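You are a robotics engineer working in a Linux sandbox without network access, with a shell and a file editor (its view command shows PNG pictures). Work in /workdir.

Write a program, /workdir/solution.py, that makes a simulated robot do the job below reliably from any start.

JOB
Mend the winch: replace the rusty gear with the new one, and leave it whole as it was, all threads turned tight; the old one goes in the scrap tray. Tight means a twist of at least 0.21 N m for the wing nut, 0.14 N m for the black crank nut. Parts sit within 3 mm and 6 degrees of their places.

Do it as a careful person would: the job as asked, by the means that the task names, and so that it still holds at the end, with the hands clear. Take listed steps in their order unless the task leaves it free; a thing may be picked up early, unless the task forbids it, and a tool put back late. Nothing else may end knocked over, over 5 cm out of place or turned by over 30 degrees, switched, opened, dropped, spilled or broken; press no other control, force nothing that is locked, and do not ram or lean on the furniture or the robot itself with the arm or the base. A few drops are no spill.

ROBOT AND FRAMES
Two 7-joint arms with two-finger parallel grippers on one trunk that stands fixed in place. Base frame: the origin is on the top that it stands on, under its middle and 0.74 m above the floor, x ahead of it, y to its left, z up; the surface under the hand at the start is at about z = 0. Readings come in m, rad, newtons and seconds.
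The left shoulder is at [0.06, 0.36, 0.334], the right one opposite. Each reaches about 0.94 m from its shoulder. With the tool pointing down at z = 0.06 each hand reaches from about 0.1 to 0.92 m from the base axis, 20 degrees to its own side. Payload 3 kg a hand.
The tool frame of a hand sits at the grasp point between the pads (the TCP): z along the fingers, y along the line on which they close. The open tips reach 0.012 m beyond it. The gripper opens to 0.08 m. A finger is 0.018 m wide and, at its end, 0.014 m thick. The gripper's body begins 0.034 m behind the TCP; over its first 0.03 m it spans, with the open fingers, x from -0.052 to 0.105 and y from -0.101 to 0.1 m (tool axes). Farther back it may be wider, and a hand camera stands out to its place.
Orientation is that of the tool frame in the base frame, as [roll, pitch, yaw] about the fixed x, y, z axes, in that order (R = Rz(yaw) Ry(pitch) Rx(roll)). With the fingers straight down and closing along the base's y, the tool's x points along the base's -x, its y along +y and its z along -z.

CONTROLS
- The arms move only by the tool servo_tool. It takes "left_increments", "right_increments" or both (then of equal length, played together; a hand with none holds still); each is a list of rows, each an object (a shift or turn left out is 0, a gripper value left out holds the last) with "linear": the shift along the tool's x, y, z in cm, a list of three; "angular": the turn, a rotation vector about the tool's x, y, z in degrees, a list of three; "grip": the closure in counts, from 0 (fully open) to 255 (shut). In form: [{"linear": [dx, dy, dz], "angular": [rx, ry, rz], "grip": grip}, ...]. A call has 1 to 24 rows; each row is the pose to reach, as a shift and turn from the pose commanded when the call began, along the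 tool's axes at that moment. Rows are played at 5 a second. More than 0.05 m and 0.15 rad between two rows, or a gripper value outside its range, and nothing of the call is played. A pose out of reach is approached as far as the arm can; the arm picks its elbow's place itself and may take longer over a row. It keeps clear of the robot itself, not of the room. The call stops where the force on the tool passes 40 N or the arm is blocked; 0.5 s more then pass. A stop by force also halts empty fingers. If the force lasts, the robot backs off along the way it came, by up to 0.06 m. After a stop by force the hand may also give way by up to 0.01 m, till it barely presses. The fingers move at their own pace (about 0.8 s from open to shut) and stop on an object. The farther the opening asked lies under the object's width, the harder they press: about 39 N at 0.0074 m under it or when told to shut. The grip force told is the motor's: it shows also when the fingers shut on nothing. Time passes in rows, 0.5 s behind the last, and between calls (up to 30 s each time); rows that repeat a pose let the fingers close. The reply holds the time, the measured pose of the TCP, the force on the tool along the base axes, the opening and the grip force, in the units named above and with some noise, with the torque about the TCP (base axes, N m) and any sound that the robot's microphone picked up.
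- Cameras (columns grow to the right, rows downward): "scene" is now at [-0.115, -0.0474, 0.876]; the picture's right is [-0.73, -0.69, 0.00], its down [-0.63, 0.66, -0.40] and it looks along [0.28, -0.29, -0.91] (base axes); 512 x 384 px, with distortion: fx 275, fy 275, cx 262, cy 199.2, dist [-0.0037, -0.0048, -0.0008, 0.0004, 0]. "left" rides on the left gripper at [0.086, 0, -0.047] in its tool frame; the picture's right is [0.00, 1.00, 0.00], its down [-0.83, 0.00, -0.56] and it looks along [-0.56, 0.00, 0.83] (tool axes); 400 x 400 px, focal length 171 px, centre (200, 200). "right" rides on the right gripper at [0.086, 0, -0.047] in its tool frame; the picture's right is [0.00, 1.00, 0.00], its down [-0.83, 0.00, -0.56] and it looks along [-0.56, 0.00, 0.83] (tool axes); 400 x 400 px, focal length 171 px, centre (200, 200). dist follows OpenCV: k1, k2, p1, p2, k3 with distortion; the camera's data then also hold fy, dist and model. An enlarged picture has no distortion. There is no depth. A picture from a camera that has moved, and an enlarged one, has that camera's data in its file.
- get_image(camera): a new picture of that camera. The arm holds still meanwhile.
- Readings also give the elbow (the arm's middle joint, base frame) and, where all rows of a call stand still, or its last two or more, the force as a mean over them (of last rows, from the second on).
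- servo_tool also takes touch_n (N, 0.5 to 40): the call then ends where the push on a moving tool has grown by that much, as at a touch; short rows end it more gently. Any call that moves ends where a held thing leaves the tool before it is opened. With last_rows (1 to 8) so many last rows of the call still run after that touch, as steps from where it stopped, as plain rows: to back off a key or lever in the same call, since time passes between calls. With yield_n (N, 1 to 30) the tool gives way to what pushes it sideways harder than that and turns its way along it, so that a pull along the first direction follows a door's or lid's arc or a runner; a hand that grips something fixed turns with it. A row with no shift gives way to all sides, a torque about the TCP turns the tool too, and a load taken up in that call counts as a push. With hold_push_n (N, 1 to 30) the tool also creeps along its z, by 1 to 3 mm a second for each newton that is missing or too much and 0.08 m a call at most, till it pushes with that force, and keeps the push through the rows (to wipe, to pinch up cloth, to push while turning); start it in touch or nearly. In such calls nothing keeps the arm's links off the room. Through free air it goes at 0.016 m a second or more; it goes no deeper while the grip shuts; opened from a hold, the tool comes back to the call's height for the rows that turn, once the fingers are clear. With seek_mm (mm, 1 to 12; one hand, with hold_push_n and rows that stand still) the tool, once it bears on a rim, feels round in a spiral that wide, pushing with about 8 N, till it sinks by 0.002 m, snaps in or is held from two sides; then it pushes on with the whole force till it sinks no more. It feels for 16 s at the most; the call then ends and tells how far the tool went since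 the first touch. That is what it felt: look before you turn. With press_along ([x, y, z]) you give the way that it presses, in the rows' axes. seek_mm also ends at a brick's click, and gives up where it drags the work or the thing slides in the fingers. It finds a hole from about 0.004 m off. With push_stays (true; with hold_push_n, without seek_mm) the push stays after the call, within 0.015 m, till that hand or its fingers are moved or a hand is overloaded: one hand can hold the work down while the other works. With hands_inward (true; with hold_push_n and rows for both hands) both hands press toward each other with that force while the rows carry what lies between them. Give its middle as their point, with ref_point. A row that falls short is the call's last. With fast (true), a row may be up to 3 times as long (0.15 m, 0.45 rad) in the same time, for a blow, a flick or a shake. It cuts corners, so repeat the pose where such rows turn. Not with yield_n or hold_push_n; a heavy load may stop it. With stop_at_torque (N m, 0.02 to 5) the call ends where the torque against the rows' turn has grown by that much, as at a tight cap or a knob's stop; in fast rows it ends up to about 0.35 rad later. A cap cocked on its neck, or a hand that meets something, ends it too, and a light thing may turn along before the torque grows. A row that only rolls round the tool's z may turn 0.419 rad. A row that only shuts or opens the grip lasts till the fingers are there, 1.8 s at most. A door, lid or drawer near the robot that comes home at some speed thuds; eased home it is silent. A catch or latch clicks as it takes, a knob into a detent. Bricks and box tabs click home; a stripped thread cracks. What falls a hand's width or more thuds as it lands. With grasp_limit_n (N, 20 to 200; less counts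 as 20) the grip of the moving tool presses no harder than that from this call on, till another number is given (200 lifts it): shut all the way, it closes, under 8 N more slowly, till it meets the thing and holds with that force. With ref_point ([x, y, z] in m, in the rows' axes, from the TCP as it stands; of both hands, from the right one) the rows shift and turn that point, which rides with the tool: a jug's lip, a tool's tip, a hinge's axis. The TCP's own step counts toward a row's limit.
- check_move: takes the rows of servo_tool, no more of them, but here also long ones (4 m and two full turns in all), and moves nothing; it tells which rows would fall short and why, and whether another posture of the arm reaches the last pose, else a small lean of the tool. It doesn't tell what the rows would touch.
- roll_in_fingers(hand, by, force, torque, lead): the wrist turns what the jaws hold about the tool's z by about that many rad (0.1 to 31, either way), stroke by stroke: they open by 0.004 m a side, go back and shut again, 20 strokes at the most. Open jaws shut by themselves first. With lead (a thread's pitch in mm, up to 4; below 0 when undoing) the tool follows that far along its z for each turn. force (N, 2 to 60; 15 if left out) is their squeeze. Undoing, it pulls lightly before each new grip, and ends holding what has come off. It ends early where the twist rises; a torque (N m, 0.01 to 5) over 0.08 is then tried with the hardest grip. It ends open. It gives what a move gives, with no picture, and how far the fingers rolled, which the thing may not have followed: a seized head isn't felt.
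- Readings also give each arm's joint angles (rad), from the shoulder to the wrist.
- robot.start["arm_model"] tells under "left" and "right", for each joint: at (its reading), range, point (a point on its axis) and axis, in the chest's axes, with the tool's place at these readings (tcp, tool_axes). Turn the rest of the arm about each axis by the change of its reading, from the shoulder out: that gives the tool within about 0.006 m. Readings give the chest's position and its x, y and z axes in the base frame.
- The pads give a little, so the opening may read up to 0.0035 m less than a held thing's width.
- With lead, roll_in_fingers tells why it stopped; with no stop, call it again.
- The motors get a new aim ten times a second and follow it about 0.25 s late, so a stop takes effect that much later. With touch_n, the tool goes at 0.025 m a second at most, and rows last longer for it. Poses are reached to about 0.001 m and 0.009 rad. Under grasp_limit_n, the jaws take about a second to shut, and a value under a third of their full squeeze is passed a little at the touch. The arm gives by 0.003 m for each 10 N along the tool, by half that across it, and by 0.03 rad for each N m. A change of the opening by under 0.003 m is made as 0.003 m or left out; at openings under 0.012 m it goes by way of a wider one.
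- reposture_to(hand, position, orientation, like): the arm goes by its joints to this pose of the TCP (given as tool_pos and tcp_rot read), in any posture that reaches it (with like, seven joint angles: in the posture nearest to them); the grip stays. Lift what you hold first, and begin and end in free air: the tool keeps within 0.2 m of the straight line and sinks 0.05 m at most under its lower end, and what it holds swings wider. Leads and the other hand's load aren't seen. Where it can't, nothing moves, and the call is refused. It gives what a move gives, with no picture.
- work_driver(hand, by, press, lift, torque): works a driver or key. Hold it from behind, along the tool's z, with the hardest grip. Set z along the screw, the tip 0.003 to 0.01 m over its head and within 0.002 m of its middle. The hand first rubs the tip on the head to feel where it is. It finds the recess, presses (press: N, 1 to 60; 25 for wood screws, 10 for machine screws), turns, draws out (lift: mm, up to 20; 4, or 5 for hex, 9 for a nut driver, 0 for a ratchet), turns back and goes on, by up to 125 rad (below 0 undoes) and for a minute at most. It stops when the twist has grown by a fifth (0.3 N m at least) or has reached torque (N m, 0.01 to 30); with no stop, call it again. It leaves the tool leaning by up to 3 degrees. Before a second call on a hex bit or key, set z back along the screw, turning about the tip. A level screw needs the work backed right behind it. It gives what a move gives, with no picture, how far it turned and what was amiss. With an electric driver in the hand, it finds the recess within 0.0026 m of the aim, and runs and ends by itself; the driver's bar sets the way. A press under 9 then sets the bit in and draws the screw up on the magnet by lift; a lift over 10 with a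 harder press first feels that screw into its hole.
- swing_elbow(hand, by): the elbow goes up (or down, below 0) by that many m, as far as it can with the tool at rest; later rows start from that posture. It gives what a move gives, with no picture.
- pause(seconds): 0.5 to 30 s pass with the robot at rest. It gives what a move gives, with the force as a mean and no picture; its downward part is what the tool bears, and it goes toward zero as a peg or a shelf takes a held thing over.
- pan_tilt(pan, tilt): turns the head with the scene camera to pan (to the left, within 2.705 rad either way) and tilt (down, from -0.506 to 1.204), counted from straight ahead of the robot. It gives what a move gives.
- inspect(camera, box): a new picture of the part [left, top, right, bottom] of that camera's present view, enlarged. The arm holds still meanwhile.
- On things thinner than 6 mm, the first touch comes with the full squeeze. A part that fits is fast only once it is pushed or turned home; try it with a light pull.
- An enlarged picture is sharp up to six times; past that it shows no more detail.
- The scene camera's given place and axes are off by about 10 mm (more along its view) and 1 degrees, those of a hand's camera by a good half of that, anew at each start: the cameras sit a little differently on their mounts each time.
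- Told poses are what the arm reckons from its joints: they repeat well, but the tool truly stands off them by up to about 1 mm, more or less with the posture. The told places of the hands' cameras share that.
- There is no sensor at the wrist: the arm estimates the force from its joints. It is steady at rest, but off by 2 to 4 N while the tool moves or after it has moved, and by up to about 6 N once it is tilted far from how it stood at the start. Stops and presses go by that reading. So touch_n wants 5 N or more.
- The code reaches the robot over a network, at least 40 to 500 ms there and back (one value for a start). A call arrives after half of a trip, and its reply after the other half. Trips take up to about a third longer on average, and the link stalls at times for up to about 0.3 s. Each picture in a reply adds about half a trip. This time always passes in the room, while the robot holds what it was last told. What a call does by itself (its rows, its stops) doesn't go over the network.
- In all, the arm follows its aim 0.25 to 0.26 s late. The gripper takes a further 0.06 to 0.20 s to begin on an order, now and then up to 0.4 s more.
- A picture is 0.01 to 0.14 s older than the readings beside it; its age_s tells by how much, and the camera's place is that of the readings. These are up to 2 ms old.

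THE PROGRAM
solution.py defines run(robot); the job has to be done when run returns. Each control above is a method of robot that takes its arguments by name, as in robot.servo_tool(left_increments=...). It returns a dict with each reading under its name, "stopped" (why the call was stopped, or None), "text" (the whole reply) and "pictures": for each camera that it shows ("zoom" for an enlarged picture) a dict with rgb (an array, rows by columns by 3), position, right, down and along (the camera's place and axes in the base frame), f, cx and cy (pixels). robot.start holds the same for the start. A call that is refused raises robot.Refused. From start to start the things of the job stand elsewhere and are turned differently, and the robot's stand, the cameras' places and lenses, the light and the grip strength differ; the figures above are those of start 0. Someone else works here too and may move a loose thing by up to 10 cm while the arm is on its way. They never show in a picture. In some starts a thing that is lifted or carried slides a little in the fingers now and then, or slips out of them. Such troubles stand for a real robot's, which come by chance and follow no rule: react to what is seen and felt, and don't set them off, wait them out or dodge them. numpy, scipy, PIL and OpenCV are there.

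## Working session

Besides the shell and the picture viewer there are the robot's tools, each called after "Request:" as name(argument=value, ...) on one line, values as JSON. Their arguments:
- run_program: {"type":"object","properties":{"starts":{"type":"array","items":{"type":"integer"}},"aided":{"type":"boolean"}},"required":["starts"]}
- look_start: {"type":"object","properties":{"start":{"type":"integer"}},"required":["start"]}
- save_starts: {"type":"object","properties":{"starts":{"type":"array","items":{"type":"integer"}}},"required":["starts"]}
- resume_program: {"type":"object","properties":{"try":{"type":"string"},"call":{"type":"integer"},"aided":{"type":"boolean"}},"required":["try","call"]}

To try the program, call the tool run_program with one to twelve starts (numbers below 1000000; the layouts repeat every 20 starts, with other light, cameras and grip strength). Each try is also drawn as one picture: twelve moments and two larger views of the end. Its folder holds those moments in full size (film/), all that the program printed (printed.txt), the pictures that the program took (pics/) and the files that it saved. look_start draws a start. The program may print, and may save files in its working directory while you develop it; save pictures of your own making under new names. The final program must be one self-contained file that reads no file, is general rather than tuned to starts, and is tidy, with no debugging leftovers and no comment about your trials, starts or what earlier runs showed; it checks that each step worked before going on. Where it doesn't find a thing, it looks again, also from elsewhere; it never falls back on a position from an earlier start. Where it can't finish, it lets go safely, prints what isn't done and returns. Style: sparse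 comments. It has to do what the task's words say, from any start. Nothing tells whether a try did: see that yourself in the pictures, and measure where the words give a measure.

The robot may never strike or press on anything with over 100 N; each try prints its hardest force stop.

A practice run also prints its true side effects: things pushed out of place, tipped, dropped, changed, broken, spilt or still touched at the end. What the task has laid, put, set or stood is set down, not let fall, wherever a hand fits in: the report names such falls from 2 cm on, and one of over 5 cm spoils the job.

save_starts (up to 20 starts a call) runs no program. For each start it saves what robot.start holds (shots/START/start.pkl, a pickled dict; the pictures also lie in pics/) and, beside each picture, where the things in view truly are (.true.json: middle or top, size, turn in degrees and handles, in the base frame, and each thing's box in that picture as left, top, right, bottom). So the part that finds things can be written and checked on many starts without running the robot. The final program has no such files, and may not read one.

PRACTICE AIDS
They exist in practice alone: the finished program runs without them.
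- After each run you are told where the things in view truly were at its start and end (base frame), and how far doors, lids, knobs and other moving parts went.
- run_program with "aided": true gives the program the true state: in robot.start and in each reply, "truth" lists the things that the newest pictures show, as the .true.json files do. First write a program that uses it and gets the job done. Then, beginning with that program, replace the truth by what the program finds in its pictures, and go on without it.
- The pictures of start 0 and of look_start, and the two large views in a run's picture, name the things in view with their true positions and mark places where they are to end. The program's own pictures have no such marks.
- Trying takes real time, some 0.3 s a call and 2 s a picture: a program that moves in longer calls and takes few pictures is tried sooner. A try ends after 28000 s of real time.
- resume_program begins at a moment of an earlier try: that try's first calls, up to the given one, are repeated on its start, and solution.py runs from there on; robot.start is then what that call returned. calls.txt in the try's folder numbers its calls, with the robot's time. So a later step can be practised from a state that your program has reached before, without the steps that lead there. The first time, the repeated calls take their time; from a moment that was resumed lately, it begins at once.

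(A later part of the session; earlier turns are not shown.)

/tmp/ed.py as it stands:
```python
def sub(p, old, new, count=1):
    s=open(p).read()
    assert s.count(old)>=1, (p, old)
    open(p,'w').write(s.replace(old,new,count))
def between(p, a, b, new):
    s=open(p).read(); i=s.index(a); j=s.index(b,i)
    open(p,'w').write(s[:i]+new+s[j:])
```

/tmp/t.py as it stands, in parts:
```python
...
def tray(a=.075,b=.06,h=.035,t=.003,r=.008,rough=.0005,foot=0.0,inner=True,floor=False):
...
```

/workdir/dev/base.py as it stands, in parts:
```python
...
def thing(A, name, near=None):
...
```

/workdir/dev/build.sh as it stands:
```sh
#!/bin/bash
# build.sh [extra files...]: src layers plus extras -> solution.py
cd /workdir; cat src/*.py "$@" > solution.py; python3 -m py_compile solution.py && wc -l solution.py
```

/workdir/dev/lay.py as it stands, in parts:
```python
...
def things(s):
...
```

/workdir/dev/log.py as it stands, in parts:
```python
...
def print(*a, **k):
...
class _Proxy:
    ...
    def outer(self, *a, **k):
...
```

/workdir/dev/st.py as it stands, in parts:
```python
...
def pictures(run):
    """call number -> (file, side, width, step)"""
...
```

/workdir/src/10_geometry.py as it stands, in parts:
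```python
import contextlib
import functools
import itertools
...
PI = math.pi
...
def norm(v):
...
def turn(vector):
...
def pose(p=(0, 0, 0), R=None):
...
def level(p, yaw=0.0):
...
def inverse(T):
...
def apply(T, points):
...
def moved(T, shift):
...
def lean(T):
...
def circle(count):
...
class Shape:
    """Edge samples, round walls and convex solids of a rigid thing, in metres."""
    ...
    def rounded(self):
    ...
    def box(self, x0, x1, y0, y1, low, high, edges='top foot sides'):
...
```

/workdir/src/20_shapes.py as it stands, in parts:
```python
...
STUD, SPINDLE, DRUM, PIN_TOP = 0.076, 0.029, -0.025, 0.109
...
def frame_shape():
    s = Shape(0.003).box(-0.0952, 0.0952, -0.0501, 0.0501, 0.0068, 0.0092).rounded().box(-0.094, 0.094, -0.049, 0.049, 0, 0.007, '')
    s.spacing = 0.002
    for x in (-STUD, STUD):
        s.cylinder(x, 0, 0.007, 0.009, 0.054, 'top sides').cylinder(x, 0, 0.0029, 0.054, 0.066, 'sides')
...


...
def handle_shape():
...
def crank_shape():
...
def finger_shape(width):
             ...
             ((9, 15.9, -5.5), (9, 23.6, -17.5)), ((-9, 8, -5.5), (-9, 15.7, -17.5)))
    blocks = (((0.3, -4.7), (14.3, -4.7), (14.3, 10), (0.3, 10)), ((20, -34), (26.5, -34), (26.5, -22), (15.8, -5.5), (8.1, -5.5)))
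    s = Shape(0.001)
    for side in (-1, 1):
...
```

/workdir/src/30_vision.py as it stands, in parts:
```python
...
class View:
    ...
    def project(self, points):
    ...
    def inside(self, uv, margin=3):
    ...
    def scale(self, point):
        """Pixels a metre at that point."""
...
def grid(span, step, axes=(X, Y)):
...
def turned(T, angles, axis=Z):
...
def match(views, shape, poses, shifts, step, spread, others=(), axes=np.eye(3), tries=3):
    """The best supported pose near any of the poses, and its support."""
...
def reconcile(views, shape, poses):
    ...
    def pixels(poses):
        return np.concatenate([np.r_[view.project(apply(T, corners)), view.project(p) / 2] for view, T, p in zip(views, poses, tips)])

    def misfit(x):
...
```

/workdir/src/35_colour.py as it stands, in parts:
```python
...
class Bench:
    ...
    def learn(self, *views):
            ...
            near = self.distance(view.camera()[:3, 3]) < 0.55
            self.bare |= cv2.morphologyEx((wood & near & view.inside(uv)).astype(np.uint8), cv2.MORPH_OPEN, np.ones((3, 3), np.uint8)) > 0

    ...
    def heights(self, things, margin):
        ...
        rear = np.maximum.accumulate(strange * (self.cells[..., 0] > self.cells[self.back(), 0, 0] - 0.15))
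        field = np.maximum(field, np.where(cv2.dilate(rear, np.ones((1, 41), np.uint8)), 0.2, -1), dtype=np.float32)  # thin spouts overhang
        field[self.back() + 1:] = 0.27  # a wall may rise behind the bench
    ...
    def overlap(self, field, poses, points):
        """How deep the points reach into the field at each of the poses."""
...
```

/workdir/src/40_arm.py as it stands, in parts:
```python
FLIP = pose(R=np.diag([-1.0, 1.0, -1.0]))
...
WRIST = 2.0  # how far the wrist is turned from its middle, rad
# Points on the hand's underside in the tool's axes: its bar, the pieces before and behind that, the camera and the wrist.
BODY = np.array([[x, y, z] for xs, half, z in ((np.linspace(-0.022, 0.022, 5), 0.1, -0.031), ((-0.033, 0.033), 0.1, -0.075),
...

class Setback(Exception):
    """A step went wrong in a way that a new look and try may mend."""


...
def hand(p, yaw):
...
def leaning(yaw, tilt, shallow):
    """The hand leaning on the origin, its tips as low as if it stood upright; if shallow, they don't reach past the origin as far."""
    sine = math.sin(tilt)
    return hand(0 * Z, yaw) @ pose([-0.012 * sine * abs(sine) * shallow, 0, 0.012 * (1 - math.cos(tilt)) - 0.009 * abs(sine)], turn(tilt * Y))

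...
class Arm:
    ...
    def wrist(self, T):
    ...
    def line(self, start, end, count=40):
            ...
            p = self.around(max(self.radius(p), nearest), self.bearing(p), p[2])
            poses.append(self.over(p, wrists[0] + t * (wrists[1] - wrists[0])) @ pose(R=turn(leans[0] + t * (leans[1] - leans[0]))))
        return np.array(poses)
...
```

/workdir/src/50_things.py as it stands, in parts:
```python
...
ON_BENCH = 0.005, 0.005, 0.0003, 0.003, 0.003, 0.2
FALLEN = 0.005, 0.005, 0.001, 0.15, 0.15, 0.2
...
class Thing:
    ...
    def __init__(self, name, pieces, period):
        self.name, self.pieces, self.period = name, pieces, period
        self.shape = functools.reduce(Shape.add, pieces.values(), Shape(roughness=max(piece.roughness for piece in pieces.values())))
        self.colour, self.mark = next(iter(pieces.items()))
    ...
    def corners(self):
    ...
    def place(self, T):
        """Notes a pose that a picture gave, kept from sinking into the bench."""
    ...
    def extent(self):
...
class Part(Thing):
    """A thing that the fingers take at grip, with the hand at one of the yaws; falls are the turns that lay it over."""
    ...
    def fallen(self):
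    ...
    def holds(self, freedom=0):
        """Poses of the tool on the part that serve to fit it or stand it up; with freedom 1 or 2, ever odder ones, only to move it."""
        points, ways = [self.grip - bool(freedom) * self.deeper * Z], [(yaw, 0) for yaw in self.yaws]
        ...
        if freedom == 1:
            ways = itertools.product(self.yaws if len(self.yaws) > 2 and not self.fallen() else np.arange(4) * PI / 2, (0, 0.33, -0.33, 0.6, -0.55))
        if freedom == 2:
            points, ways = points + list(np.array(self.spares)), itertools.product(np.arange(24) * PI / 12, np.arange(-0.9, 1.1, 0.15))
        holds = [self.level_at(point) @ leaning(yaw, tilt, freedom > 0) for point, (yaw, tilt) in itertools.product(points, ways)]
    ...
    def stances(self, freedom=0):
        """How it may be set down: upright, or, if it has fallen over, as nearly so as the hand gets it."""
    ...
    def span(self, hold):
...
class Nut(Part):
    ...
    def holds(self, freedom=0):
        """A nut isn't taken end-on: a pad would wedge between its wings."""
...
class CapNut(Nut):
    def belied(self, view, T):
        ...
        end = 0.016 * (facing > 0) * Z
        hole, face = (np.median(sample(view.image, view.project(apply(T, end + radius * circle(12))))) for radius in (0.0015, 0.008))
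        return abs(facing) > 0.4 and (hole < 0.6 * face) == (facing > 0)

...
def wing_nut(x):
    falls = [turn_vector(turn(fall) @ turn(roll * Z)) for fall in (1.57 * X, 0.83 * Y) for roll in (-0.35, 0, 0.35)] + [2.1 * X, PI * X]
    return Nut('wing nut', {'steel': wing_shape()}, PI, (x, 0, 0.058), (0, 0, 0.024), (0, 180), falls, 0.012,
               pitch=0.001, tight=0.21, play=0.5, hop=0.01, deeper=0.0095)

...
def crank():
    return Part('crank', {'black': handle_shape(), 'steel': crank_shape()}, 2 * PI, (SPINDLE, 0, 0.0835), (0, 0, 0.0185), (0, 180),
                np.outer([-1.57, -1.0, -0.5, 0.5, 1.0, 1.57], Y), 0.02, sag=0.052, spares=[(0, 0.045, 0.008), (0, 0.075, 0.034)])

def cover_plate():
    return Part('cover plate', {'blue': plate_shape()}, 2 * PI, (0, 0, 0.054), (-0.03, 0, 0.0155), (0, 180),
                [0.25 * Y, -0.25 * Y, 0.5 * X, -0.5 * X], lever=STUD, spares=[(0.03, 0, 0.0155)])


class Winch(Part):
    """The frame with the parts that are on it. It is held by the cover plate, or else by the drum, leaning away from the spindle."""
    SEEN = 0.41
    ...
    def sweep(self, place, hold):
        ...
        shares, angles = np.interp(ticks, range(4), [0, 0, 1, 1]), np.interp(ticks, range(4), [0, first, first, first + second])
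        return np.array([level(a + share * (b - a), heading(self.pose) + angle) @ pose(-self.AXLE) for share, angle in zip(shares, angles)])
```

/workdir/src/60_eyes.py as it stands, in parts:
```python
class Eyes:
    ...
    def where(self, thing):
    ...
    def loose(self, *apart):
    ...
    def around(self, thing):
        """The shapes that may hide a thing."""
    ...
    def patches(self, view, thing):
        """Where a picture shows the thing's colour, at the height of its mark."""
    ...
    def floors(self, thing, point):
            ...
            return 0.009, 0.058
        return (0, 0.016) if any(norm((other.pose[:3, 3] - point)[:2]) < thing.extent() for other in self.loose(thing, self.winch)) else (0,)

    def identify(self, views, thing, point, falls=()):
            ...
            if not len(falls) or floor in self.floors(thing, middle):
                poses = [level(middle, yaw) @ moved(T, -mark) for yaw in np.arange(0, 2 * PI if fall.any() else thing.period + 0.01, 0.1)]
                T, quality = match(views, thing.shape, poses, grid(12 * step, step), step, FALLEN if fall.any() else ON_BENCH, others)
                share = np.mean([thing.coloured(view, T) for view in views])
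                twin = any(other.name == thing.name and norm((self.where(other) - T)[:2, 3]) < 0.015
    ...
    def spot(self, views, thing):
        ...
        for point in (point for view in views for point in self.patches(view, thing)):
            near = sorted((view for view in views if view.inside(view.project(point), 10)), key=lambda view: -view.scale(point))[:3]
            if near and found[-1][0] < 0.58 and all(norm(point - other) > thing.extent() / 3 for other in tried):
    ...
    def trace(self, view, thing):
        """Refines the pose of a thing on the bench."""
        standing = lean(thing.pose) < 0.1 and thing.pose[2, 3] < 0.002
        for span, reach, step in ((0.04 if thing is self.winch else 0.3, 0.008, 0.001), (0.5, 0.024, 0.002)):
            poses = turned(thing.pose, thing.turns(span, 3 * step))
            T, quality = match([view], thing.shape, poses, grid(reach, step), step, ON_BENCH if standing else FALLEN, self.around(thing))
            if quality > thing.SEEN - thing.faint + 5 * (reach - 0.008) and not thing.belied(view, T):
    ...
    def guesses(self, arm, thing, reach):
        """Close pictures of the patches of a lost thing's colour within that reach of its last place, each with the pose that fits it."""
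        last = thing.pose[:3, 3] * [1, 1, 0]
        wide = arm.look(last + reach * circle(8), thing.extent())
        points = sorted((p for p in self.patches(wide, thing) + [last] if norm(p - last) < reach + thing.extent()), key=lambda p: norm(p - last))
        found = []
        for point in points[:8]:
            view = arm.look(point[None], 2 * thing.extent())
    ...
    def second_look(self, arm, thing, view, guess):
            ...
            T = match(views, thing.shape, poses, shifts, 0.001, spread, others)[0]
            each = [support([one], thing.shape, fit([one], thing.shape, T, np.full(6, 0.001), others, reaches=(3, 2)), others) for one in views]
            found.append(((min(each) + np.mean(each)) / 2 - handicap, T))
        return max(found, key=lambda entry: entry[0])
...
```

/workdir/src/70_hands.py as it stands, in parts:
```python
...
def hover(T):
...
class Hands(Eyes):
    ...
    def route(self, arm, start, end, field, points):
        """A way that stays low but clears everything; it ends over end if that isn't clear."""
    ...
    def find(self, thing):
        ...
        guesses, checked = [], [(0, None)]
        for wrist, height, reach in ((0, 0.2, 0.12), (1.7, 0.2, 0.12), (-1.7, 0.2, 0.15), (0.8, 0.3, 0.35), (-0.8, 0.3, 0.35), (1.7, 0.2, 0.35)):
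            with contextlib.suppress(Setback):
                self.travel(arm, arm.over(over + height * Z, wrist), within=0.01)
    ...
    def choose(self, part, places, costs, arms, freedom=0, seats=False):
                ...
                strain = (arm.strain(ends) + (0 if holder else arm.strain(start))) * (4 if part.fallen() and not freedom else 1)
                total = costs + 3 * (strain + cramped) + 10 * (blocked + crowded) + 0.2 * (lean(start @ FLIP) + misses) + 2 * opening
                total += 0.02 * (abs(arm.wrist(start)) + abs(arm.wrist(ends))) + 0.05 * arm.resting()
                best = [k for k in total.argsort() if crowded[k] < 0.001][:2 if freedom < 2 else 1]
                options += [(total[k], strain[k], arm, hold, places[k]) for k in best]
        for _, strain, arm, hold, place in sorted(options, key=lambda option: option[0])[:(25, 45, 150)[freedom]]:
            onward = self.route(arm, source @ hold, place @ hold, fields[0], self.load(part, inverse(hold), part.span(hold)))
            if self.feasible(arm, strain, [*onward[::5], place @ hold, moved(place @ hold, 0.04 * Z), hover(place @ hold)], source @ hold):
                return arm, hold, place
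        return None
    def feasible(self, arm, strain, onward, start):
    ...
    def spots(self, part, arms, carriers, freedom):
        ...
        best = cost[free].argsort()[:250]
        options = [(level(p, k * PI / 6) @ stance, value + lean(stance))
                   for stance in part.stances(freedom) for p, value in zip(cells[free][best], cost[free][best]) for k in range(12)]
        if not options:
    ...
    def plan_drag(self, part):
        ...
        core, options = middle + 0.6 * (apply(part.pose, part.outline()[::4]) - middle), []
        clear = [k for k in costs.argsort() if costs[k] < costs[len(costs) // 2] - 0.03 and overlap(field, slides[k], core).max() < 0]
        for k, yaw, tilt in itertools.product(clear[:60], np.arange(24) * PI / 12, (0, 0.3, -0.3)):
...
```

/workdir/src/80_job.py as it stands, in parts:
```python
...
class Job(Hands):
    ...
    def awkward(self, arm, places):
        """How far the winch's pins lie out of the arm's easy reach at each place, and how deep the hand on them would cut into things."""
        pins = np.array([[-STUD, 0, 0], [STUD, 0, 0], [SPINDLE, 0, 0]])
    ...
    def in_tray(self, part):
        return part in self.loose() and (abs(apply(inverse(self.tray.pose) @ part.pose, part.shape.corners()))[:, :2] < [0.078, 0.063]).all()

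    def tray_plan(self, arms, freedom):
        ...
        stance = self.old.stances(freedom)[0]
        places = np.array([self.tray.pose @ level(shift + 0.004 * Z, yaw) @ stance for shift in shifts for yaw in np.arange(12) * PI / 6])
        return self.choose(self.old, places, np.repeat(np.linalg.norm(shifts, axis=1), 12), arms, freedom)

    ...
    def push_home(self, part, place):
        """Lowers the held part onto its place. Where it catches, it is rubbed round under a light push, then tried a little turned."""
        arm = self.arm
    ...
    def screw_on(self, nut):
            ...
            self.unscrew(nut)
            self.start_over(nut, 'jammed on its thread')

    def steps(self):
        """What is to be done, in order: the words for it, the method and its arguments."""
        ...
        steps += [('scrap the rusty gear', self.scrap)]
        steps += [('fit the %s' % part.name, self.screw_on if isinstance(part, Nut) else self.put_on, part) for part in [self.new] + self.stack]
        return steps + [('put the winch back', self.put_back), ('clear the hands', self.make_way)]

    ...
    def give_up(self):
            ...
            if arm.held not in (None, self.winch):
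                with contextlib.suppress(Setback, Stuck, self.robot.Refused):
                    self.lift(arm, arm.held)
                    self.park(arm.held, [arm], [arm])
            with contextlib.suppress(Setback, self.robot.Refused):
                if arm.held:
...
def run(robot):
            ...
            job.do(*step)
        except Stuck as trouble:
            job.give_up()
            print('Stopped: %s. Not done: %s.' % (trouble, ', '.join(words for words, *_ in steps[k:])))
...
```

```bash
cd /workdir && cp -r src /tmp/src_before && python3 - <<'E'
import sys; sys.path.insert(0,'/tmp')
from ed import *
S='src/20_shapes.py'
sub(S,".rounded().box(-0.094, 0.094, -0.049, 0.049, 0, 0.007, '')\n",".rounded()\n    s.box(-0.094, 0.094, -0.049, 0.049, 0, 0.007, '')\n")
sub(S,"(0.3, 10)), ((20, -34)","(0.3, 10)),\n              ((20, -34)")
sub('src/30_vision.py',"view.project(p) / 2] for view, T, p","view.project(p) / 2]\n                               for view, T, p")
C='src/35_colour.py'
sub(C,"            self.bare |= cv2.morphologyEx((wood & near & view.inside(uv)).astype(np.uint8), cv2.MORPH_OPEN, np.ones((3, 3), np.uint8)) > 0",
"            seen = (wood & near & view.inside(uv)).astype(np.uint8)\n            self.bare |= cv2.morphologyEx(seen, cv2.MORPH_OPEN, np.ones((3, 3), np.uint8)) > 0")
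sub(C,"        field = np.maximum(field, np.where(cv2.dilate(rear, np.ones((1, 41), np.uint8)), 0.2, -1), dtype=np.float32)  # thin spouts overhang",
"        overhung = cv2.dilate(rear, np.ones((1, 41), np.uint8))  # a thin spout may reach out sideways\n        field = np.maximum(field, np.where(overhung, 0.2, -1), dtype=np.float32)")
A='src/40_arm.py'
between(A,"# Points on the hand's underside","\n\nclass Setback","""# The hand's underside in the tool's axes: its bar, the pieces before and behind that, and the camera; then the wrist.
STRIPS = ((np.linspace(-0.022, 0.022, 5), 0.1, -0.031), ((-0.033, 0.033), 0.1, -0.075), ((-0.053, -0.038), 0.04, -0.042),
          ((0.05,), 0.025, -0.065), ((0.07, 0.088, 0.106), 0.025, -0.048))
BODY = np.array([[x, y, z] for xs, half, z in STRIPS for x in xs for y in np.linspace(-half, half, round(half / 0.00625) + 1)]
                + [*0.065 * circle(12) - 0.13 * Z, *0.075 * circle(12) - 0.2 * Z, *0.075 * circle(12) - 0.28 * Z])
""")
sub(A,"its tips as low as if it stood upright; if shallow, they don't reach past the origin as far.","its tips as low as if it stood upright; if shallow, they reach less far past it.")
sub(A,"    return hand(0 * Z, yaw) @ pose([-0.012 * sine * abs(sine) * shallow, 0, 0.012 * (1 - math.cos(tilt)) - 0.009 * abs(sine)], turn(tilt * Y))",
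"    shift = [-0.012 * sine * abs(sine) * shallow, 0, 0.012 * (1 - math.cos(tilt)) - 0.009 * abs(sine)]\n    return hand(0 * Z, yaw) @ pose(shift, turn(tilt * Y))")
sub(A,"            poses.append(self.over(p, wrists[0] + t * (wrists[1] - wrists[0])) @ pose(R=turn(leans[0] + t * (leans[1] - leans[0]))))",
"            wrist, tilt = (first + t * (last - first) for first, last in (wrists, leans))\n            poses.append(self.over(p, wrist) @ pose(R=turn(tilt)))")
T='src/50_things.py'
sub(T,"        self.shape = functools.reduce(Shape.add, pieces.values(), Shape(roughness=max(piece.roughness for piece in pieces.values())))",
"        roughness = max(piece.roughness for piece in pieces.values())\n        self.shape = functools.reduce(Shape.add, pieces.values(), Shape(roughness=roughness))")
sub(T,"Poses of the tool on the part that serve to fit it or stand it up; with freedom 1 or 2, ever odder ones, only to move it.","Poses of the tool on the part, to fit it or stand it up; with freedom 1 or 2, ever odder ones, only to move it.")
sub(T,"            ways = itertools.product(self.yaws if len(self.yaws) > 2 and not self.fallen() else np.arange(4) * PI / 2, (0, 0.33, -0.33, 0.6, -0.55))",
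"            yaws = self.yaws if len(self.yaws) > 2 and not self.fallen() else np.arange(4) * PI / 2\n            ways = itertools.product(yaws, (0, 0.33, -0.33, 0.6, -0.55))")
sub(T,"            points, ways = points + list(np.array(self.spares)), itertools.product(np.arange(24) * PI / 12, np.arange(-0.9, 1.1, 0.15))",
"            points += list(np.array(self.spares))\n            ways = itertools.product(np.arange(24) * PI / 12, np.arange(-0.9, 1.1, 0.15))")
sub(T,"circle(12))))) for radius in (0.0015, 0.008))","circle(12)))))\n                      for radius in (0.0015, 0.008))")
sub(T,"for roll in (-0.35, 0, 0.35)] + [2.1 * X, PI * X]\n","for roll in (-0.35, 0, 0.35)]\n    falls += [2.1 * X, PI * X]\n")
between(T,"    return Part('crank'","\n\n\ndef cover_plate","""    falls = np.outer([-1.57, -1.0, -0.5, 0.5, 1.0, 1.57], Y)
    return Part('crank', {'black': handle_shape(), 'steel': crank_shape()}, 2 * PI, (SPINDLE, 0, 0.0835), (0, 0, 0.0185),
                (0, 180), falls, 0.02, sag=0.052, spares=[(0, 0.045, 0.008), (0, 0.075, 0.034)])""")
sub(T,"The frame with the parts that are on it. It is held by the cover plate, or else by the drum, leaning away from the spindle.","The frame with the parts that are on it. To slide it, the hand takes the cover plate, or else the drum.")
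sub(T,"@ pose(-self.AXLE) for share, angle","@ pose(-self.AXLE)\n                         for share, angle")
Y='src/60_eyes.py'
sub(Y,"        return (0, 0.016) if any(norm((other.pose[:3, 3] - point)[:2]) < thing.extent() for other in self.loose(thing, self.winch)) else (0,)",
"        near = any(norm((other.pose[:3, 3] - point)[:2]) < thing.extent() for other in self.loose(thing, self.winch))\n        return (0, 0.016) if near else (0,)")
sub(Y,"""                poses = [level(middle, yaw) @ moved(T, -mark) for yaw in np.arange(0, 2 * PI if fall.any() else thing.period + 0.01, 0.1)]
                T, quality = match(views, thing.shape, poses, grid(12 * step, step), step, FALLEN if fall.any() else ON_BENCH, others)
""","""                span, spread = (2 * PI, FALLEN) if fall.any() else (thing.period + 0.01, ON_BENCH)
                poses = [level(middle, yaw) @ moved(T, -mark) for yaw in np.arange(0, span, 0.1)]
                T, quality = match(views, thing.shape, poses, grid(12 * step, step), step, spread, others)
""")
sub(Y,"            near = sorted((view for view in views if view.inside(view.project(point), 10)), key=lambda view: -view.scale(point))[:3]",
"            showing = [view for view in views if view.inside(view.project(point), 10)]\n            near = sorted(showing, key=lambda view: -view.scale(point))[:3]")
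sub(Y,"thing.pose[2, 3] < 0.002\n","thing.pose[2, 3] < 0.002\n        spread = ON_BENCH if standing else FALLEN\n")
sub(Y,"step, ON_BENCH if standing else FALLEN, self.around(thing))","step, spread, self.around(thing))")
sub(Y,"Close pictures of the patches of a lost thing's colour within that reach of its last place, each with the pose that fits it.","Close pictures of the patches of a lost thing's colour near its last place, each with the pose that fits it.")
sub(Y,"        points = sorted((p for p in self.patches(wide, thing) + [last] if norm(p - last) < reach + thing.extent()), key=lambda p: norm(p - last))\n        found = []\n        for point in points[:8]:",
"        points = [p for p in self.patches(wide, thing) + [last] if norm(p - last) < reach + thing.extent()]\n        found = []\n        for point in sorted(points, key=lambda p: norm(p - last))[:8]:")
sub(Y,"reaches=(3, 2)), others) for one in views]","reaches=(3, 2)), others)\n                    for one in views]")
H='src/70_hands.py'
sub(H,"(-1.7, 0.2, 0.15), (0.8, 0.3, 0.35)","(-1.7, 0.2, 0.15),\n                                     (0.8, 0.3, 0.35)")
sub(H,"""                total = costs + 3 * (strain + cramped) + 10 * (blocked + crowded) + 0.2 * (lean(start @ FLIP) + misses) + 2 * opening
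""","""                total = costs + 3 * (strain + cramped) + 10 * (blocked + crowded)
                total += 0.2 * (lean(start @ FLIP) + misses) + 2 * opening
""")
sub(H,"""            onward = self.route(arm, source @ hold, place @ hold, fields[0], self.load(part, inverse(hold), part.span(hold)))
            if self.feasible(arm, strain, [*onward[::5], place @ hold, moved(place @ hold, 0.04 * Z), hover(place @ hold)], source @ hold):
""","""            start, end = source @ hold, place @ hold
            onward = self.route(arm, start, end, fields[0], self.load(part, inverse(hold), part.span(hold)))
            if self.feasible(arm, strain, [*onward[::5], end, moved(end, 0.04 * Z), hover(end)], start):
""")
sub(H,"""value + lean(stance))
                   for stance in part.stances(freedom) for p, value""","""value + lean(stance)) for stance in part.stances(freedom)
                   for p, value""")
sub(H,"        clear = [k for k in costs.argsort() if costs[k] < costs[len(costs) // 2] - 0.03 and overlap(field, slides[k], core).max() < 0]",
"        unmoved = costs[len(costs) // 2]\n        clear = [k for k in costs.argsort() if costs[k] < unmoved - 0.03 and overlap(field, slides[k], core).max() < 0]")
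J='src/80_job.py'
sub(J,"How far the winch's pins lie out of the arm's easy reach at each place, and how deep the hand on them would cut into things.","For each place: how far the winch's pins lie out of easy reach, and how deep the hand on them cuts into things.")
sub(J,"        return part in self.loose() and (abs(apply(inverse(self.tray.pose) @ part.pose, part.shape.corners()))[:, :2] < [0.078, 0.063]).all()",
"        return part in self.loose() and (abs(apply(inverse(self.tray.pose), part.corners()))[:, :2] < [0.078, 0.063]).all()")
sub(J,"@ stance for shift in shifts for yaw","@ stance\n                           for shift in shifts for yaw")
sub(J,"Lowers the held part onto its place. Where it catches, it is rubbed round under a light push, then tried a little turned.","Lowers the held part onto its place. Where it catches, it is rubbed round lightly, then tried a little turned.")
sub(J,"else self.put_on, part) for part in [self.new] + self.stack]","else self.put_on, part)\n                  for part in [self.new] + self.stack]")
sub(J,"with contextlib.suppress(Setback, Stuck, self.robot.Refused):","with contextlib.suppress(Exception):")
sub(J,"with contextlib.suppress(Setback, self.robot.Refused):","with contextlib.suppress(Exception):")
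sub(J,"        except Stuck as trouble:\n","        except Exception as trouble:  # whatever it is, the hands let go safely\n")
sub('src/10_geometry.py',"import contextlib\n",'''"""Mends the winch: takes it apart, swaps the gear and puts it together again.

Things are found by fitting edge models to the hand cameras' pictures. Poses are 4 x 4 matrices in the base frame.
"""
import contextlib
''')
E
awk 'length>130{print FILENAME":"FNR": "$0}' src/*.py; cat /tmp/src_before/*.py > /tmp/before.py; dev/build.sh; python3 - <<'E'
import importlib.util, numpy as np
def load(p,n):
    s=importlib.util.spec_from_file_location(n,p); m=importlib.util.module_from_spec(s); s.loader.exec_module(m); return m
a,b=load('/tmp/before.py','a'),load('/workdir/solution.py','b')
print(np.array_equal(a.BODY,b.BODY), np.array_equal(a.frame_shape().edges,b.frame_shape().edges), np.array_equal(a.frame_shape().corners(),b.frame_shape().corners()))
for f in ('crank','cover_plate','black_nut'):
    x,y=getattr(a,f)(),getattr(b,f)()
    print(f,np.array_equal(x.falls,y.falls),x.waist==y.waist,[np.allclose(x.holds(k),y.holds(k)) for k in (0,1,2)])
x,y=a.wing_nut(0),b.wing_nut(0); print(np.array_equal(x.falls,y.falls),np.allclose(x.holds(2),y.holds(2)))
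E
tail -32 solution.py
```

```text
2002 solution.py
True True True
crank True True [True, True, True]
cover_plate True True [True, True, True]
black_nut True True [True, True, True]
True True
                if attempt:
                    self.recover()
                return step(*parts)
            except (Setback, self.robot.Refused) as trouble:
                print('Trying again:', trouble)
        raise Stuck('too many setbacks')

    def give_up(self):
        """Puts down what the hands hold, and takes them away."""
        for arm in self.arms:
            if arm.held not in (None, self.winch):
                    self.lift(arm, arm.held)
                    self.park(arm.held, [arm], [arm])
                if arm.held:
                    arm.lower(moved(arm.goal, -arm.goal[2, 3] * Z))
                arm.let_go(GAP)
                arm.rise(HIGH)


def run(robot):
    job = Job(robot)
    steps = job.steps()
    for k, (_, *step) in enumerate(steps):
        try:
            job.do(*step)
        except Exception as trouble:  # whatever it is, the hands let go safely
            job.give_up()
            print('Stopped: %s. Not done: %s.' % (trouble, ', '.join(words for words, *_ in steps[k:])))
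            return
    print('The winch is mended.')
```

```bash
cd /workdir && python3 - <<'E'
import sys; sys.path.insert(0,'/tmp')
from ed import *
sub('src/80_job.py',"""            self.start_over(nut, 'jammed on its thread')
""","""            self.start_over(nut, 'jammed on its thread')
        print('The %s is tight: %.2f N m.' % (nut.name, twists[-1]))
""")
E
dev/build.sh; cp solution.py dev/final_a.py; grep -c '_Log' solution.py
```

```text
2003 solution.py
0
```

Request:
run_program(starts=[312,313,314,315,316,317,318,319,320,321,322,323])

```text
start 312: the program ran to its end; ended at 1525 s after 711 calls; force stops 0; side effects: none; picture: runs/081_start312/film.png
truly, at the start (base frame, m): winch frame middle [0.239, 0.015, 0.055], turned -75.0 degrees; new gear middle [0.397, -0.225, 0.044], turned 94.0 degrees; winch cover plate middle [0.239, 0.015, 0.06], turned -75.0 degrees; winch crank middle [0.281, -0.004, 0.106], turned -75.0 degrees; wing nut middle [0.22, 0.088, 0.067], turned -75.0 degrees; wing nut middle [0.259, -0.059, 0.067], turned -75.0 degrees; black crank nut middle [0.247, -0.013, 0.108], turned -75.0 degrees; winch scrap top [0.342, -0.468, 0.004], turned -58.0 degrees; leaflet middle [0.59, -0.085, 0.133], turned -98.0 degrees; oil can middle [0.63, 0.28, 0.093], turned -75.0 degrees; scrap tray middle [0.342, -0.468, 0.018], turned -58.0 degrees; wire brush middle [0.62, -0.62, 0.02], turned -98.0 degrees
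truly, at the end (base frame, m): winch frame middle [0.239, 0.013, 0.055], turned -75.0 degrees; new gear middle [0.245, -0.014, 0.056], turned 107.0 degrees; winch cover plate middle [0.239, 0.014, 0.06], turned -75.0 degrees; winch crank middle [0.279, -0.004, 0.106], turned -74.0 degrees; wing nut middle [0.219, 0.087, 0.067], turned -10.0 degrees; wing nut middle [0.258, -0.06, 0.067], turned -36.0 degrees; black crank nut middle [0.246, -0.015, 0.108], turned -70.0 degrees; rusty gear middle [0.355, -0.46, 0.048], turned -178.0 degrees; winch scrap top [0.342, -0.468, 0.004], turned -58.0 degrees; scrap tray middle [0.342, -0.468, 0.018], turned -58.0 degrees; oil can middle [0.63, 0.28, 0.093], turned -75.0 degrees; wire brush middle [0.62, -0.62, 0.02], turned -98.0 degrees
Trying again: the new gear slipped out of the fingers
The wing nut is tight: 0.44 N m.
The wing nut is tight: 0.91 N m.
The black nut is tight: 0.62 N m.
The winch is mended.

start 313: the program ran to its end; ended at 1297 s after 708 calls; force stops 0; side effects: none; picture: runs/081_start313/film.png
truly, at the start (base frame, m): winch frame middle [0.213, 0.085, 0.055], turned -80.0 degrees; new gear middle [0.339, 0.052, 0.044], turned -90.0 degrees; winch cover plate middle [0.213, 0.085, 0.06], turned -80.0 degrees; winch crank middle [0.253, 0.062, 0.106], turned -80.0 degrees; wing nut middle [0.201, 0.16, 0.067], turned -80.0 degrees; wing nut middle [0.226, 0.01, 0.067], turned -80.0 degrees; black crank nut middle [0.218, 0.056, 0.108], turned -80.0 degrees; winch scrap top [0.262, -0.136, 0.004], turned 72.0 degrees; oil can middle [0.63, 0.58, 0.093], turned -75.0 degrees; leaflet middle [0.501, 0.188, 0.133], turned -89.0 degrees; wire brush middle [0.62, -0.32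, 0.02], turned -98.0 degrees
truly, at the end (base frame, m): winch frame middle [0.21, 0.071, 0.055], turned -81.0 degrees; new gear middle [0.214, 0.043, 0.056], turned -80.0 degrees; winch cover plate middle [0.209, 0.072, 0.06], turned -81.0 degrees; winch crank middle [0.249, 0.049, 0.106], turned -81.0 degrees; wing nut middle [0.199, 0.147, 0.067], turned -12.0 degrees; wing nut middle [0.222, -0.004, 0.067], turned -11.0 degrees; black crank nut middle [0.214, 0.043, 0.108], turned -50.0 degrees; rusty gear middle [0.269, -0.116, 0.048], turned -108.0 degrees; winch scrap top [0.262, -0.136, 0.004], turned 72.0 degrees; wire brush middle [0.62, -0.32, 0.02], turned -98.0 degrees; oil can middle [0.63, 0.58, 0.093], turned -75.0 degrees; scrap tray middle [0.262, -0.136, 0.018], turned 72.0 degrees
The wing nut is tight: 0.53 N m.
The wing nut is tight: 0.65 N m.
The black nut is tight: 0.46 N m.
The winch is mended.

start 314: the program ran to its end; ended at 1389 s after 726 calls; force stops 0; side effects: none; picture: runs/081_start314/film.png
truly, at the start (base frame, m): winch frame middle [0.28, 0.259, 0.055], turned -96.0 degrees; new gear middle [0.279, 0.032, 0.044], turned -66.0 degrees; winch cover plate middle [0.28, 0.259, 0.06], turned -96.0 degrees; winch crank middle [0.312, 0.226, 0.106], turned -96.0 degrees; wing nut middle [0.289, 0.335, 0.067], turned -96.0 degrees; black crank nut middle [0.277, 0.23, 0.108], turned -96.0 degrees; rusty gear middle [0.277, 0.23, 0.056], turned -96.0 degrees; winch scrap top [0.246, -0.18, 0.004], turned -118.0 degrees; leaflet middle [0.545, 0.156, 0.133], turned -99.0 degrees; oil can middle [0.63, 0.58, 0.093], turned -75.0 degrees
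truly, at the end (base frame, m): winch frame middle [0.292, 0.262, 0.055], turned -100.0 degrees; new gear middle [0.287, 0.233, 0.056], turned -40.0 degrees; winch cover plate middle [0.293, 0.262, 0.06], turned -100.0 degrees; winch crank middle [0.322, 0.226, 0.106], turned -101.0 degrees; wing nut middle [0.305, 0.336, 0.067], turned -30.0 degrees; wing nut middle [0.279, 0.187, 0.067], turned -25.0 degrees; black crank nut middle [0.287, 0.233, 0.108], turned -82.0 degrees; rusty gear middle [0.269, -0.166, 0.048], turned -118.0 degrees; winch scrap top [0.246, -0.18, 0.004], turned -118.0 degrees; wire brush middle [0.62, -0.32, 0.02], turned -98.0 degrees; scrap tray middle [0.246, -0.18, 0.018], turned -118.0 degrees; oil can middle [0.63, 0.58, 0.093], turned -75.0 degrees
The wing nut is tight: 0.55 N m.
The wing nut is tight: 0.45 N m.
The black nut is tight: 0.59 N m.
The winch is mended.

start 315: the program ran to its end; ended at 1189 s after 667 calls; force stops 0; side effects: none; picture: runs/081_start315/film.png
truly, at the start (base frame, m): winch frame middle [0.249, -0.122, 0.055], turned -87.0 degrees; new gear middle [0.415, -0.196, 0.044], turned 175.0 degrees; winch cover plate middle [0.249, -0.122, 0.06], turned -87.0 degrees; winch crank middle [0.286, -0.149, 0.106], turned -87.0 degrees; wing nut middle [0.245, -0.046, 0.067], turned -87.0 degrees; black crank nut middle [0.251, -0.151, 0.108], turned -87.0 degrees; winch scrap top [0.291, -0.532, 0.004], turned -129.0 degrees; leaflet middle [0.608, -0.185, 0.133], turned -90.0 degrees; scrap tray middle [0.291, -0.532, 0.018], turned -129.0 degrees; oil can middle [0.63, 0.23, 0.093], turned -75.0 degrees; wire brush middle [0.62, -0.67, 0.02], turned -98.0 degrees
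truly, at the end (base frame, m): winch frame middle [0.249, -0.121, 0.055], turned -87.0 degrees; new gear middle [0.251, -0.15, 0.056], turned 154.0 degrees; winch cover plate middle [0.25, -0.121, 0.06], turned -87.0 degrees; winch crank middle [0.286, -0.149, 0.106], turned -88.0 degrees; wing nut middle [0.253, -0.197, 0.067], turned -55.0 degrees; black crank nut middle [0.251, -0.15, 0.108], turned -50.0 degrees; rusty gear middle [0.303, -0.542, 0.048], turned -129.0 degrees; winch scrap top [0.291, -0.532, 0.004], turned -129.0 degrees; scrap tray middle [0.291, -0.532, 0.018], turned -129.0 degrees; oil can middle [0.63, 0.23, 0.093], turned -75.0 degrees; wire brush middle [0.62, -0.67, 0.02], turned -98.0 degrees
The wing nut is tight: 0.60 N m.
The wing nut is tight: 0.56 N m.
The black nut is tight: 0.46 N m.
The winch is mended.

start 316: the program ran to its end; ended at 1431 s after 695 calls; force stops 0; side effects: none; picture: runs/081_start316/film.png
truly, at the start (base frame, m): winch frame middle [0.305, 0.074, 0.055], turned -118.0 degrees; new gear middle [0.255, -0.175, 0.044], turned -40.0 degrees; winch cover plate middle [0.305, 0.074, 0.06], turned -118.0 degrees; winch crank middle [0.323, 0.032, 0.106], turned -118.0 degrees; wing nut middle [0.341, 0.141, 0.067], turned -118.0 degrees; wing nut middle [0.27, 0.007, 0.067], turned -118.0 degrees; black crank nut middle [0.292, 0.048, 0.108], turned -118.0 degrees; rusty gear middle [0.292, 0.048, 0.056], turned -118.0 degrees; winch scrap top [0.112, -0.153, 0.004], turned -169.0 degrees; leaflet middle [0.589, -0.09, 0.133], turned -82.0 degrees; oil can middle [0.63, 0.38, 0.093], turned -75.0 degrees
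truly, at the end (base frame, m): winch frame middle [0.305, 0.074, 0.055], turned -118.0 degrees; new gear middle [0.291, 0.049, 0.056], turned 3.0 degrees; winch cover plate middle [0.306, 0.074, 0.06], turned -118.0 degrees; winch crank middle [0.323, 0.033, 0.106], turned -118.0 degrees; wing nut middle [0.34, 0.142, 0.067], turned -37.0 degrees; wing nut middle [0.27, 0.007, 0.067], turned -52.0 degrees; black crank nut middle [0.292, 0.049, 0.108], turned 26.0 degrees; rusty gear middle [0.153, -0.131, 0.048], turned -138.0 degrees; winch scrap top [0.112, -0.153, 0.004], turned -169.0 degrees; oil can middle [0.63, 0.38, 0.093], turned -75.0 degrees; wire brush middle [0.62, -0.52, 0.02], turned -98.0 degrees
The wing nut is tight: 0.83 N m.
The wing nut is tight: 0.73 N m.
The black nut is tight: 0.45 N m.
The winch is mended.

start 317: the program ran to its end; ended at 1297 s after 750 calls; force stops 0; side effects: none; picture: runs/081_start317/film.png
truly, at the start (base frame, m): winch frame middle [0.297, 0.178, 0.055], turned -73.0 degrees; new gear middle [0.429, -0.031, 0.044], turned 134.0 degrees; winch cover plate middle [0.297, 0.178, 0.06], turned -73.0 degrees; winch crank middle [0.339, 0.161, 0.106], turned -73.0 degrees; wing nut middle [0.274, 0.251, 0.067], turned -73.0 degrees; wing nut middle [0.319, 0.106, 0.067], turned -73.0 degrees; black crank nut middle [0.305, 0.151, 0.108], turned -73.0 degrees; rusty gear middle [0.305, 0.151, 0.056], turned -73.0 degrees; winch scrap top [0.194, -0.086, 0.004], turned -137.0 degrees; leaflet middle [0.585, 0.08, 0.133], turned -86.0 degrees; oil can middle [0.63, 0.48, 0.093], turned -75.0 degrees; scrap tray middle [0.194, -0.086, 0.018], turned -137.0 degrees
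truly, at the end (base frame, m): winch frame middle [0.296, 0.175, 0.055], turned -73.0 degrees; new gear middle [0.304, 0.147, 0.056], turned 167.0 degrees; winch cover plate middle [0.297, 0.174, 0.06], turned -73.0 degrees; winch crank middle [0.338, 0.156, 0.106], turned -74.0 degrees; wing nut middle [0.274, 0.247, 0.067], turned -20.0 degrees; wing nut middle [0.318, 0.102, 0.067], turned -34.0 degrees; black crank nut middle [0.304, 0.147, 0.108], turned -71.0 degrees; rusty gear middle [0.194, -0.086, 0.048], turned -46.0 degrees; winch scrap top [0.194, -0.086, 0.004], turned -137.0 degrees; wire brush middle [0.62, -0.42, 0.02], turned -98.0 degrees
Trying again: the cover plate slipped out of the fingers
Trying again: the fingers missed the wing nut
The wing nut is tight: 0.77 N m.
The wing nut is tight: 0.44 N m.
The black nut is tight: 0.57 N m.
The winch is mended.

start 318: the program ran to its end; ended at 1799 s after 1045 calls; force stops 1, the hardest at 40 N; side effects: none; picture: runs/081_start318/film.png
truly, at the start (base frame, m): winch frame middle [0.121, -0.142, 0.055], turned -10.0 degrees; new gear middle [0.236, -0.359, 0.044], turned 143.0 degrees; winch cover plate middle [0.121, -0.142, 0.06], turned -10.0 degrees; winch crank middle [0.156, -0.113, 0.106], turned -10.0 degrees; wing nut middle [0.196, -0.156, 0.067], turned -10.0 degrees; black crank nut middle [0.15, -0.148, 0.108], turned -10.0 degrees; rusty gear middle [0.15, -0.147, 0.056], turned -10.0 degrees; winch scrap top [0.181, -0.546, 0.004], turned -83.0 degrees; leaflet middle [0.413, -0.246, 0.133], turned -95.0 degrees; scrap tray middle [0.181, -0.546, 0.018], turned -83.0 degrees; oil can middle [0.48, 0.13, 0.093], turned -75.0 degrees
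truly, at the end (base frame, m): winch frame middle [0.129, -0.138, 0.055], turned -14.0 degrees; new gear middle [0.157, -0.145, 0.056], turned 163.0 degrees; winch cover plate middle [0.129, -0.138, 0.06], turned -14.0 degrees; winch crank middle [0.168, -0.112, 0.106], turned -18.0 degrees; wing nut middle [0.055, -0.12, 0.067], turned 117.0 degrees; wing nut middle [0.202, -0.157, 0.067], turned -50.0 degrees; black crank nut middle [0.157, -0.145, 0.108], turned -11.0 degrees; rusty gear middle [0.181, -0.546, 0.048], turned 127.0 degrees; scrap tray middle [0.181, -0.546, 0.018], turned -83.0 degrees; wire brush middle [0.47, -0.77, 0.02], turned -98.0 degrees; oil can middle [0.48, 0.13, 0.093], turned -75.0 degrees
The wing nut is tight: 0.43 N m.
Trying again: the wing nut does not get tight
The wing nut is tight: 0.51 N m.
The black nut is tight: 0.28 N m.
The winch is mended.

start 319: the program ran to its end; ended at 1406 s after 760 calls; force stops 0; side effects: none; picture: runs/081_start319/film.png
truly, at the start (base frame, m): winch frame middle [0.207, -0.067, 0.055], turned -148.0 degrees; new gear middle [0.327, -0.199, 0.044], turned -50.0 degrees; winch cover plate middle [0.207, -0.067, 0.06], turned -148.0 degrees; winch crank middle [0.201, -0.113, 0.106], turned -148.0 degrees; black crank nut middle [0.182, -0.083, 0.108], turned -148.0 degrees; winch scrap top [0.279, -0.416, 0.004], turned -48.0 degrees; leaflet middle [0.532, -0.236, 0.133], turned -94.0 degrees; scrap tray middle [0.279, -0.416, 0.018], turned -48.0 degrees; oil can middle [0.58, 0.18, 0.093], turned -75.0 degrees; wire brush middle [0.57, -0.72, 0.02], turned -98.0 degrees
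truly, at the end (base frame, m): winch frame middle [0.211, -0.065, 0.055], turned -149.0 degrees; new gear middle [0.187, -0.08, 0.056], turned -88.0 degrees; winch cover plate middle [0.212, -0.065, 0.06], turned -149.0 degrees; winch crank middle [0.205, -0.11, 0.106], turned -149.0 degrees; wing nut middle [0.276, -0.026, 0.067], turned -54.0 degrees; wing nut middle [0.146, -0.104, 0.067], turned -91.0 degrees; black crank nut middle [0.187, -0.08, 0.108], turned -146.0 degrees; rusty gear middle [0.305, -0.424, 0.048], turned 162.0 degrees; winch scrap top [0.279, -0.416, 0.004], turned -48.0 degrees; scrap tray middle [0.279, -0.416, 0.018], turned -48.0 degrees; oil can middle [0.58, 0.18, 0.093], turned -75.0 degrees; wire brush middle [0.57, -0.72, 0.02], turned -98.0 degrees
The wing nut is tight: 0.73 N m.
The wing nut is tight: 0.75 N m.
The black nut is tight: 0.44 N m.
The winch is mended.

start 320: the program ran to its end; ended at 1270 s after 720 calls; force stops 0; side effects: none; picture: runs/081_start320/film.png
truly, at the start (base frame, m): winch frame middle [0.201, -0.168, 0.055], turned -136.0 degrees; new gear middle [0.354, -0.372, 0.044], turned -142.0 degrees; winch cover plate middle [0.201, -0.168, 0.06], turned -136.0 degrees; winch crank middle [0.204, -0.214, 0.106], turned -136.0 degrees; black crank nut middle [0.18, -0.188, 0.108], turned -136.0 degrees; winch scrap top [0.384, -0.506, 0.004], turned -118.0 degrees; leaflet middle [0.597, -0.23, 0.133], turned -87.0 degrees; oil can middle [0.63, 0.18, 0.093], turned -75.0 degrees; scrap tray middle [0.384, -0.506, 0.018], turned -118.0 degrees
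truly, at the end (base frame, m): winch frame middle [0.202, -0.169, 0.055], turned -137.0 degrees; new gear middle [0.181, -0.188, 0.056], turned -135.0 degrees; winch cover plate middle [0.202, -0.169, 0.06], turned -137.0 degrees; winch crank middle [0.206, -0.213, 0.106], turned -135.0 degrees; wing nut middle [0.257, -0.116, 0.067], turned -50.0 degrees; black crank nut middle [0.181, -0.189, 0.108], turned 36.0 degrees; rusty gear middle [0.384, -0.506, 0.048], turned -178.0 degrees; winch scrap top [0.384, -0.506, 0.004], turned -118.0 degrees; scrap tray middle [0.384, -0.506, 0.018], turned -118.0 degrees; oil can middle [0.63, 0.18, 0.093], turned -75.0 degrees
The wing nut is tight: 0.47 N m.
The wing nut is tight: 0.54 N m.
The black nut is tight: 0.48 N m.
The winch is mended.

start 321: the program ran to its end; ended at 1378 s after 788 calls; force stops 0; side effects: none; picture: runs/081_start321/film.png
truly, at the start (base frame, m): winch frame middle [0.261, -0.226, 0.055], turned -57.0 degrees; new gear middle [0.308, -0.413, 0.044], turned 23.0 degrees; winch cover plate middle [0.261, -0.226, 0.06], turned -57.0 degrees; winch crank middle [0.307, -0.23, 0.106], turned -57.0 degrees; wing nut middle [0.22, -0.162, 0.067], turned -57.0 degrees; wing nut middle [0.303, -0.289, 0.067], turned -57.0 degrees; black crank nut middle [0.277, -0.25, 0.108], turned -57.0 degrees; rusty gear middle [0.277, -0.25, 0.056], turned -57.0 degrees; winch scrap top [0.237, -0.622, 0.004], turned -93.0 degrees; leaflet middle [0.491, -0.352, 0.133], turned -85.0 degrees; oil can middle [0.58, 0.13, 0.093], turned -75.0 degrees; scrap tray middle [0.237, -0.622, 0.018], turned -93.0 degrees
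truly, at the end (base frame, m): winch frame middle [0.26, -0.222, 0.055], turned -56.0 degrees; new gear middle [0.275, -0.246, 0.056], turned 123.0 degrees; winch cover plate middle [0.26, -0.223, 0.06], turned -56.0 degrees; winch crank middle [0.305, -0.227, 0.106], turned -58.0 degrees; wing nut middle [0.218, -0.159, 0.067], turned -73.0 degrees; wing nut middle [0.302, -0.285, 0.067], turned -62.0 degrees; black crank nut middle [0.276, -0.246, 0.108], turned -44.0 degrees; rusty gear middle [0.239, -0.623, 0.048], turned 147.0 degrees; scrap tray middle [0.237, -0.622, 0.018], turned -93.0 degrees; leaflet middle [0.491, -0.352, 0.133], turned -85.0 degrees; wire brush middle [0.57, -0.77, 0.02], turned -98.0 degrees
Trying again: the wing nut did not catch the thread
The wing nut is tight: 0.46 N m.
The wing nut is tight: 0.49 N m.
The black nut is tight: 0.43 N m.
The winch is mended.

start 322: the program ran to its end; ended at 1409 s after 739 calls; force stops 0; side effects: none; picture: runs/081_start322/film.png
truly, at the start (base frame, m): winch frame middle [0.313, -0.315, 0.055], turned -79.0 degrees; new gear middle [0.402, -0.164, 0.044], turned 114.0 degrees; winch cover plate middle [0.313, -0.315, 0.06], turned -79.0 degrees; winch crank middle [0.353, -0.337, 0.106], turned -79.0 degrees; wing nut middle [0.298, -0.24, 0.067], turned -79.0 degrees; wing nut middle [0.327, -0.39, 0.067], turned -79.0 degrees; black crank nut middle [0.318, -0.343, 0.108], turned -79.0 degrees; rusty gear middle [0.318, -0.343, 0.056], turned -79.0 degrees; winch scrap top [0.232, -0.55, 0.004], turned -71.0 degrees; leaflet middle [0.594, -0.271, 0.133], turned -92.0 degrees; scrap tray middle [0.232, -0.55, 0.018], turned -71.0 degrees; oil can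 middle [0.63, 0.18, 0.093], turned -75.0 degrees
truly, at the end (base frame, m): winch frame middle [0.322, -0.313, 0.055], turned -78.0 degrees; new gear middle [0.328, -0.342, 0.056], turned 104.0 degrees; winch cover plate middle [0.322, -0.314, 0.06], turned -78.0 degrees; winch crank middle [0.362, -0.334, 0.106], turned -77.0 degrees; wing nut middle [0.306, -0.239, 0.067], turned -54.0 degrees; wing nut middle [0.338, -0.388, 0.067], turned -77.0 degrees; black crank nut middle [0.328, -0.342, 0.108], turned -68.0 degrees; rusty gear middle [0.254, -0.566, 0.048], turned -161.0 degrees; winch scrap top [0.232, -0.55, 0.004], turned -71.0 degrees; scrap tray middle [0.232, -0.55, 0.018], turned -71.0 degrees; oil can middle [0.63, 0.18, 0.093], turned -75.0 degrees
The wing nut is tight: 0.45 N m.
The wing nut is tight: 0.45 N m.
The black nut is tight: 0.60 N m.
The winch is mended.

start 323: the program ran to its end; ended at 1240 s after 714 calls; force stops 0; side effects: none; picture: runs/081_start323/film.png
truly, at the start (base frame, m): winch frame middle [0.294, 0.166, 0.055], turned -24.0 degrees; new gear middle [0.313, 0.014, 0.044], turned 132.0 degrees; winch cover plate middle [0.294, 0.166, 0.06], turned -24.0 degrees; winch crank middle [0.335, 0.187, 0.106], turned -24.0 degrees; wing nut middle [0.224, 0.196, 0.067], turned -24.0 degrees; wing nut middle [0.364, 0.136, 0.067], turned -24.0 degrees; black crank nut middle [0.321, 0.154, 0.108], turned -24.0 degrees; winch scrap top [0.23, -0.154, 0.004], turned -162.0 degrees; oil can middle [0.63, 0.58, 0.093], turned -75.0 degrees; leaflet middle [0.599, 0.17, 0.133], turned -84.0 degrees; wire brush middle [0.62, -0.32, 0.02], turned -98.0 degrees
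truly, at the end (base frame, m): winch frame middle [0.314, 0.152, 0.055], turned -23.0 degrees; new gear middle [0.34, 0.14, 0.056], turned 159.0 degrees; winch cover plate middle [0.315, 0.152, 0.06], turned -23.0 degrees; winch crank middle [0.353, 0.173, 0.106], turned -22.0 degrees; wing nut middle [0.244, 0.182, 0.067], turned -16.0 degrees; wing nut middle [0.384, 0.122, 0.067], turned -29.0 degrees; black crank nut middle [0.341, 0.141, 0.108], turned -9.0 degrees; rusty gear middle [0.246, -0.134, 0.048], turned -42.0 degrees; winch scrap top [0.23, -0.154, 0.004], turned -162.0 degrees; wire brush middle [0.62, -0.32, 0.02], turned -98.0 degrees; oil can middle [0.63, 0.58, 0.093], turned -75.0 degrees; scrap tray middle [0.23, -0.154, 0.018], turned -162.0 degrees
Trying again: the fingers missed the wing nut
The wing nut is tight: 0.85 N m.
Trying again: the wing nut slipped out of the fingers
The wing nut is tight: 0.81 N m.
The black nut is tight: 0.58 N m.
The winch is mended.
```

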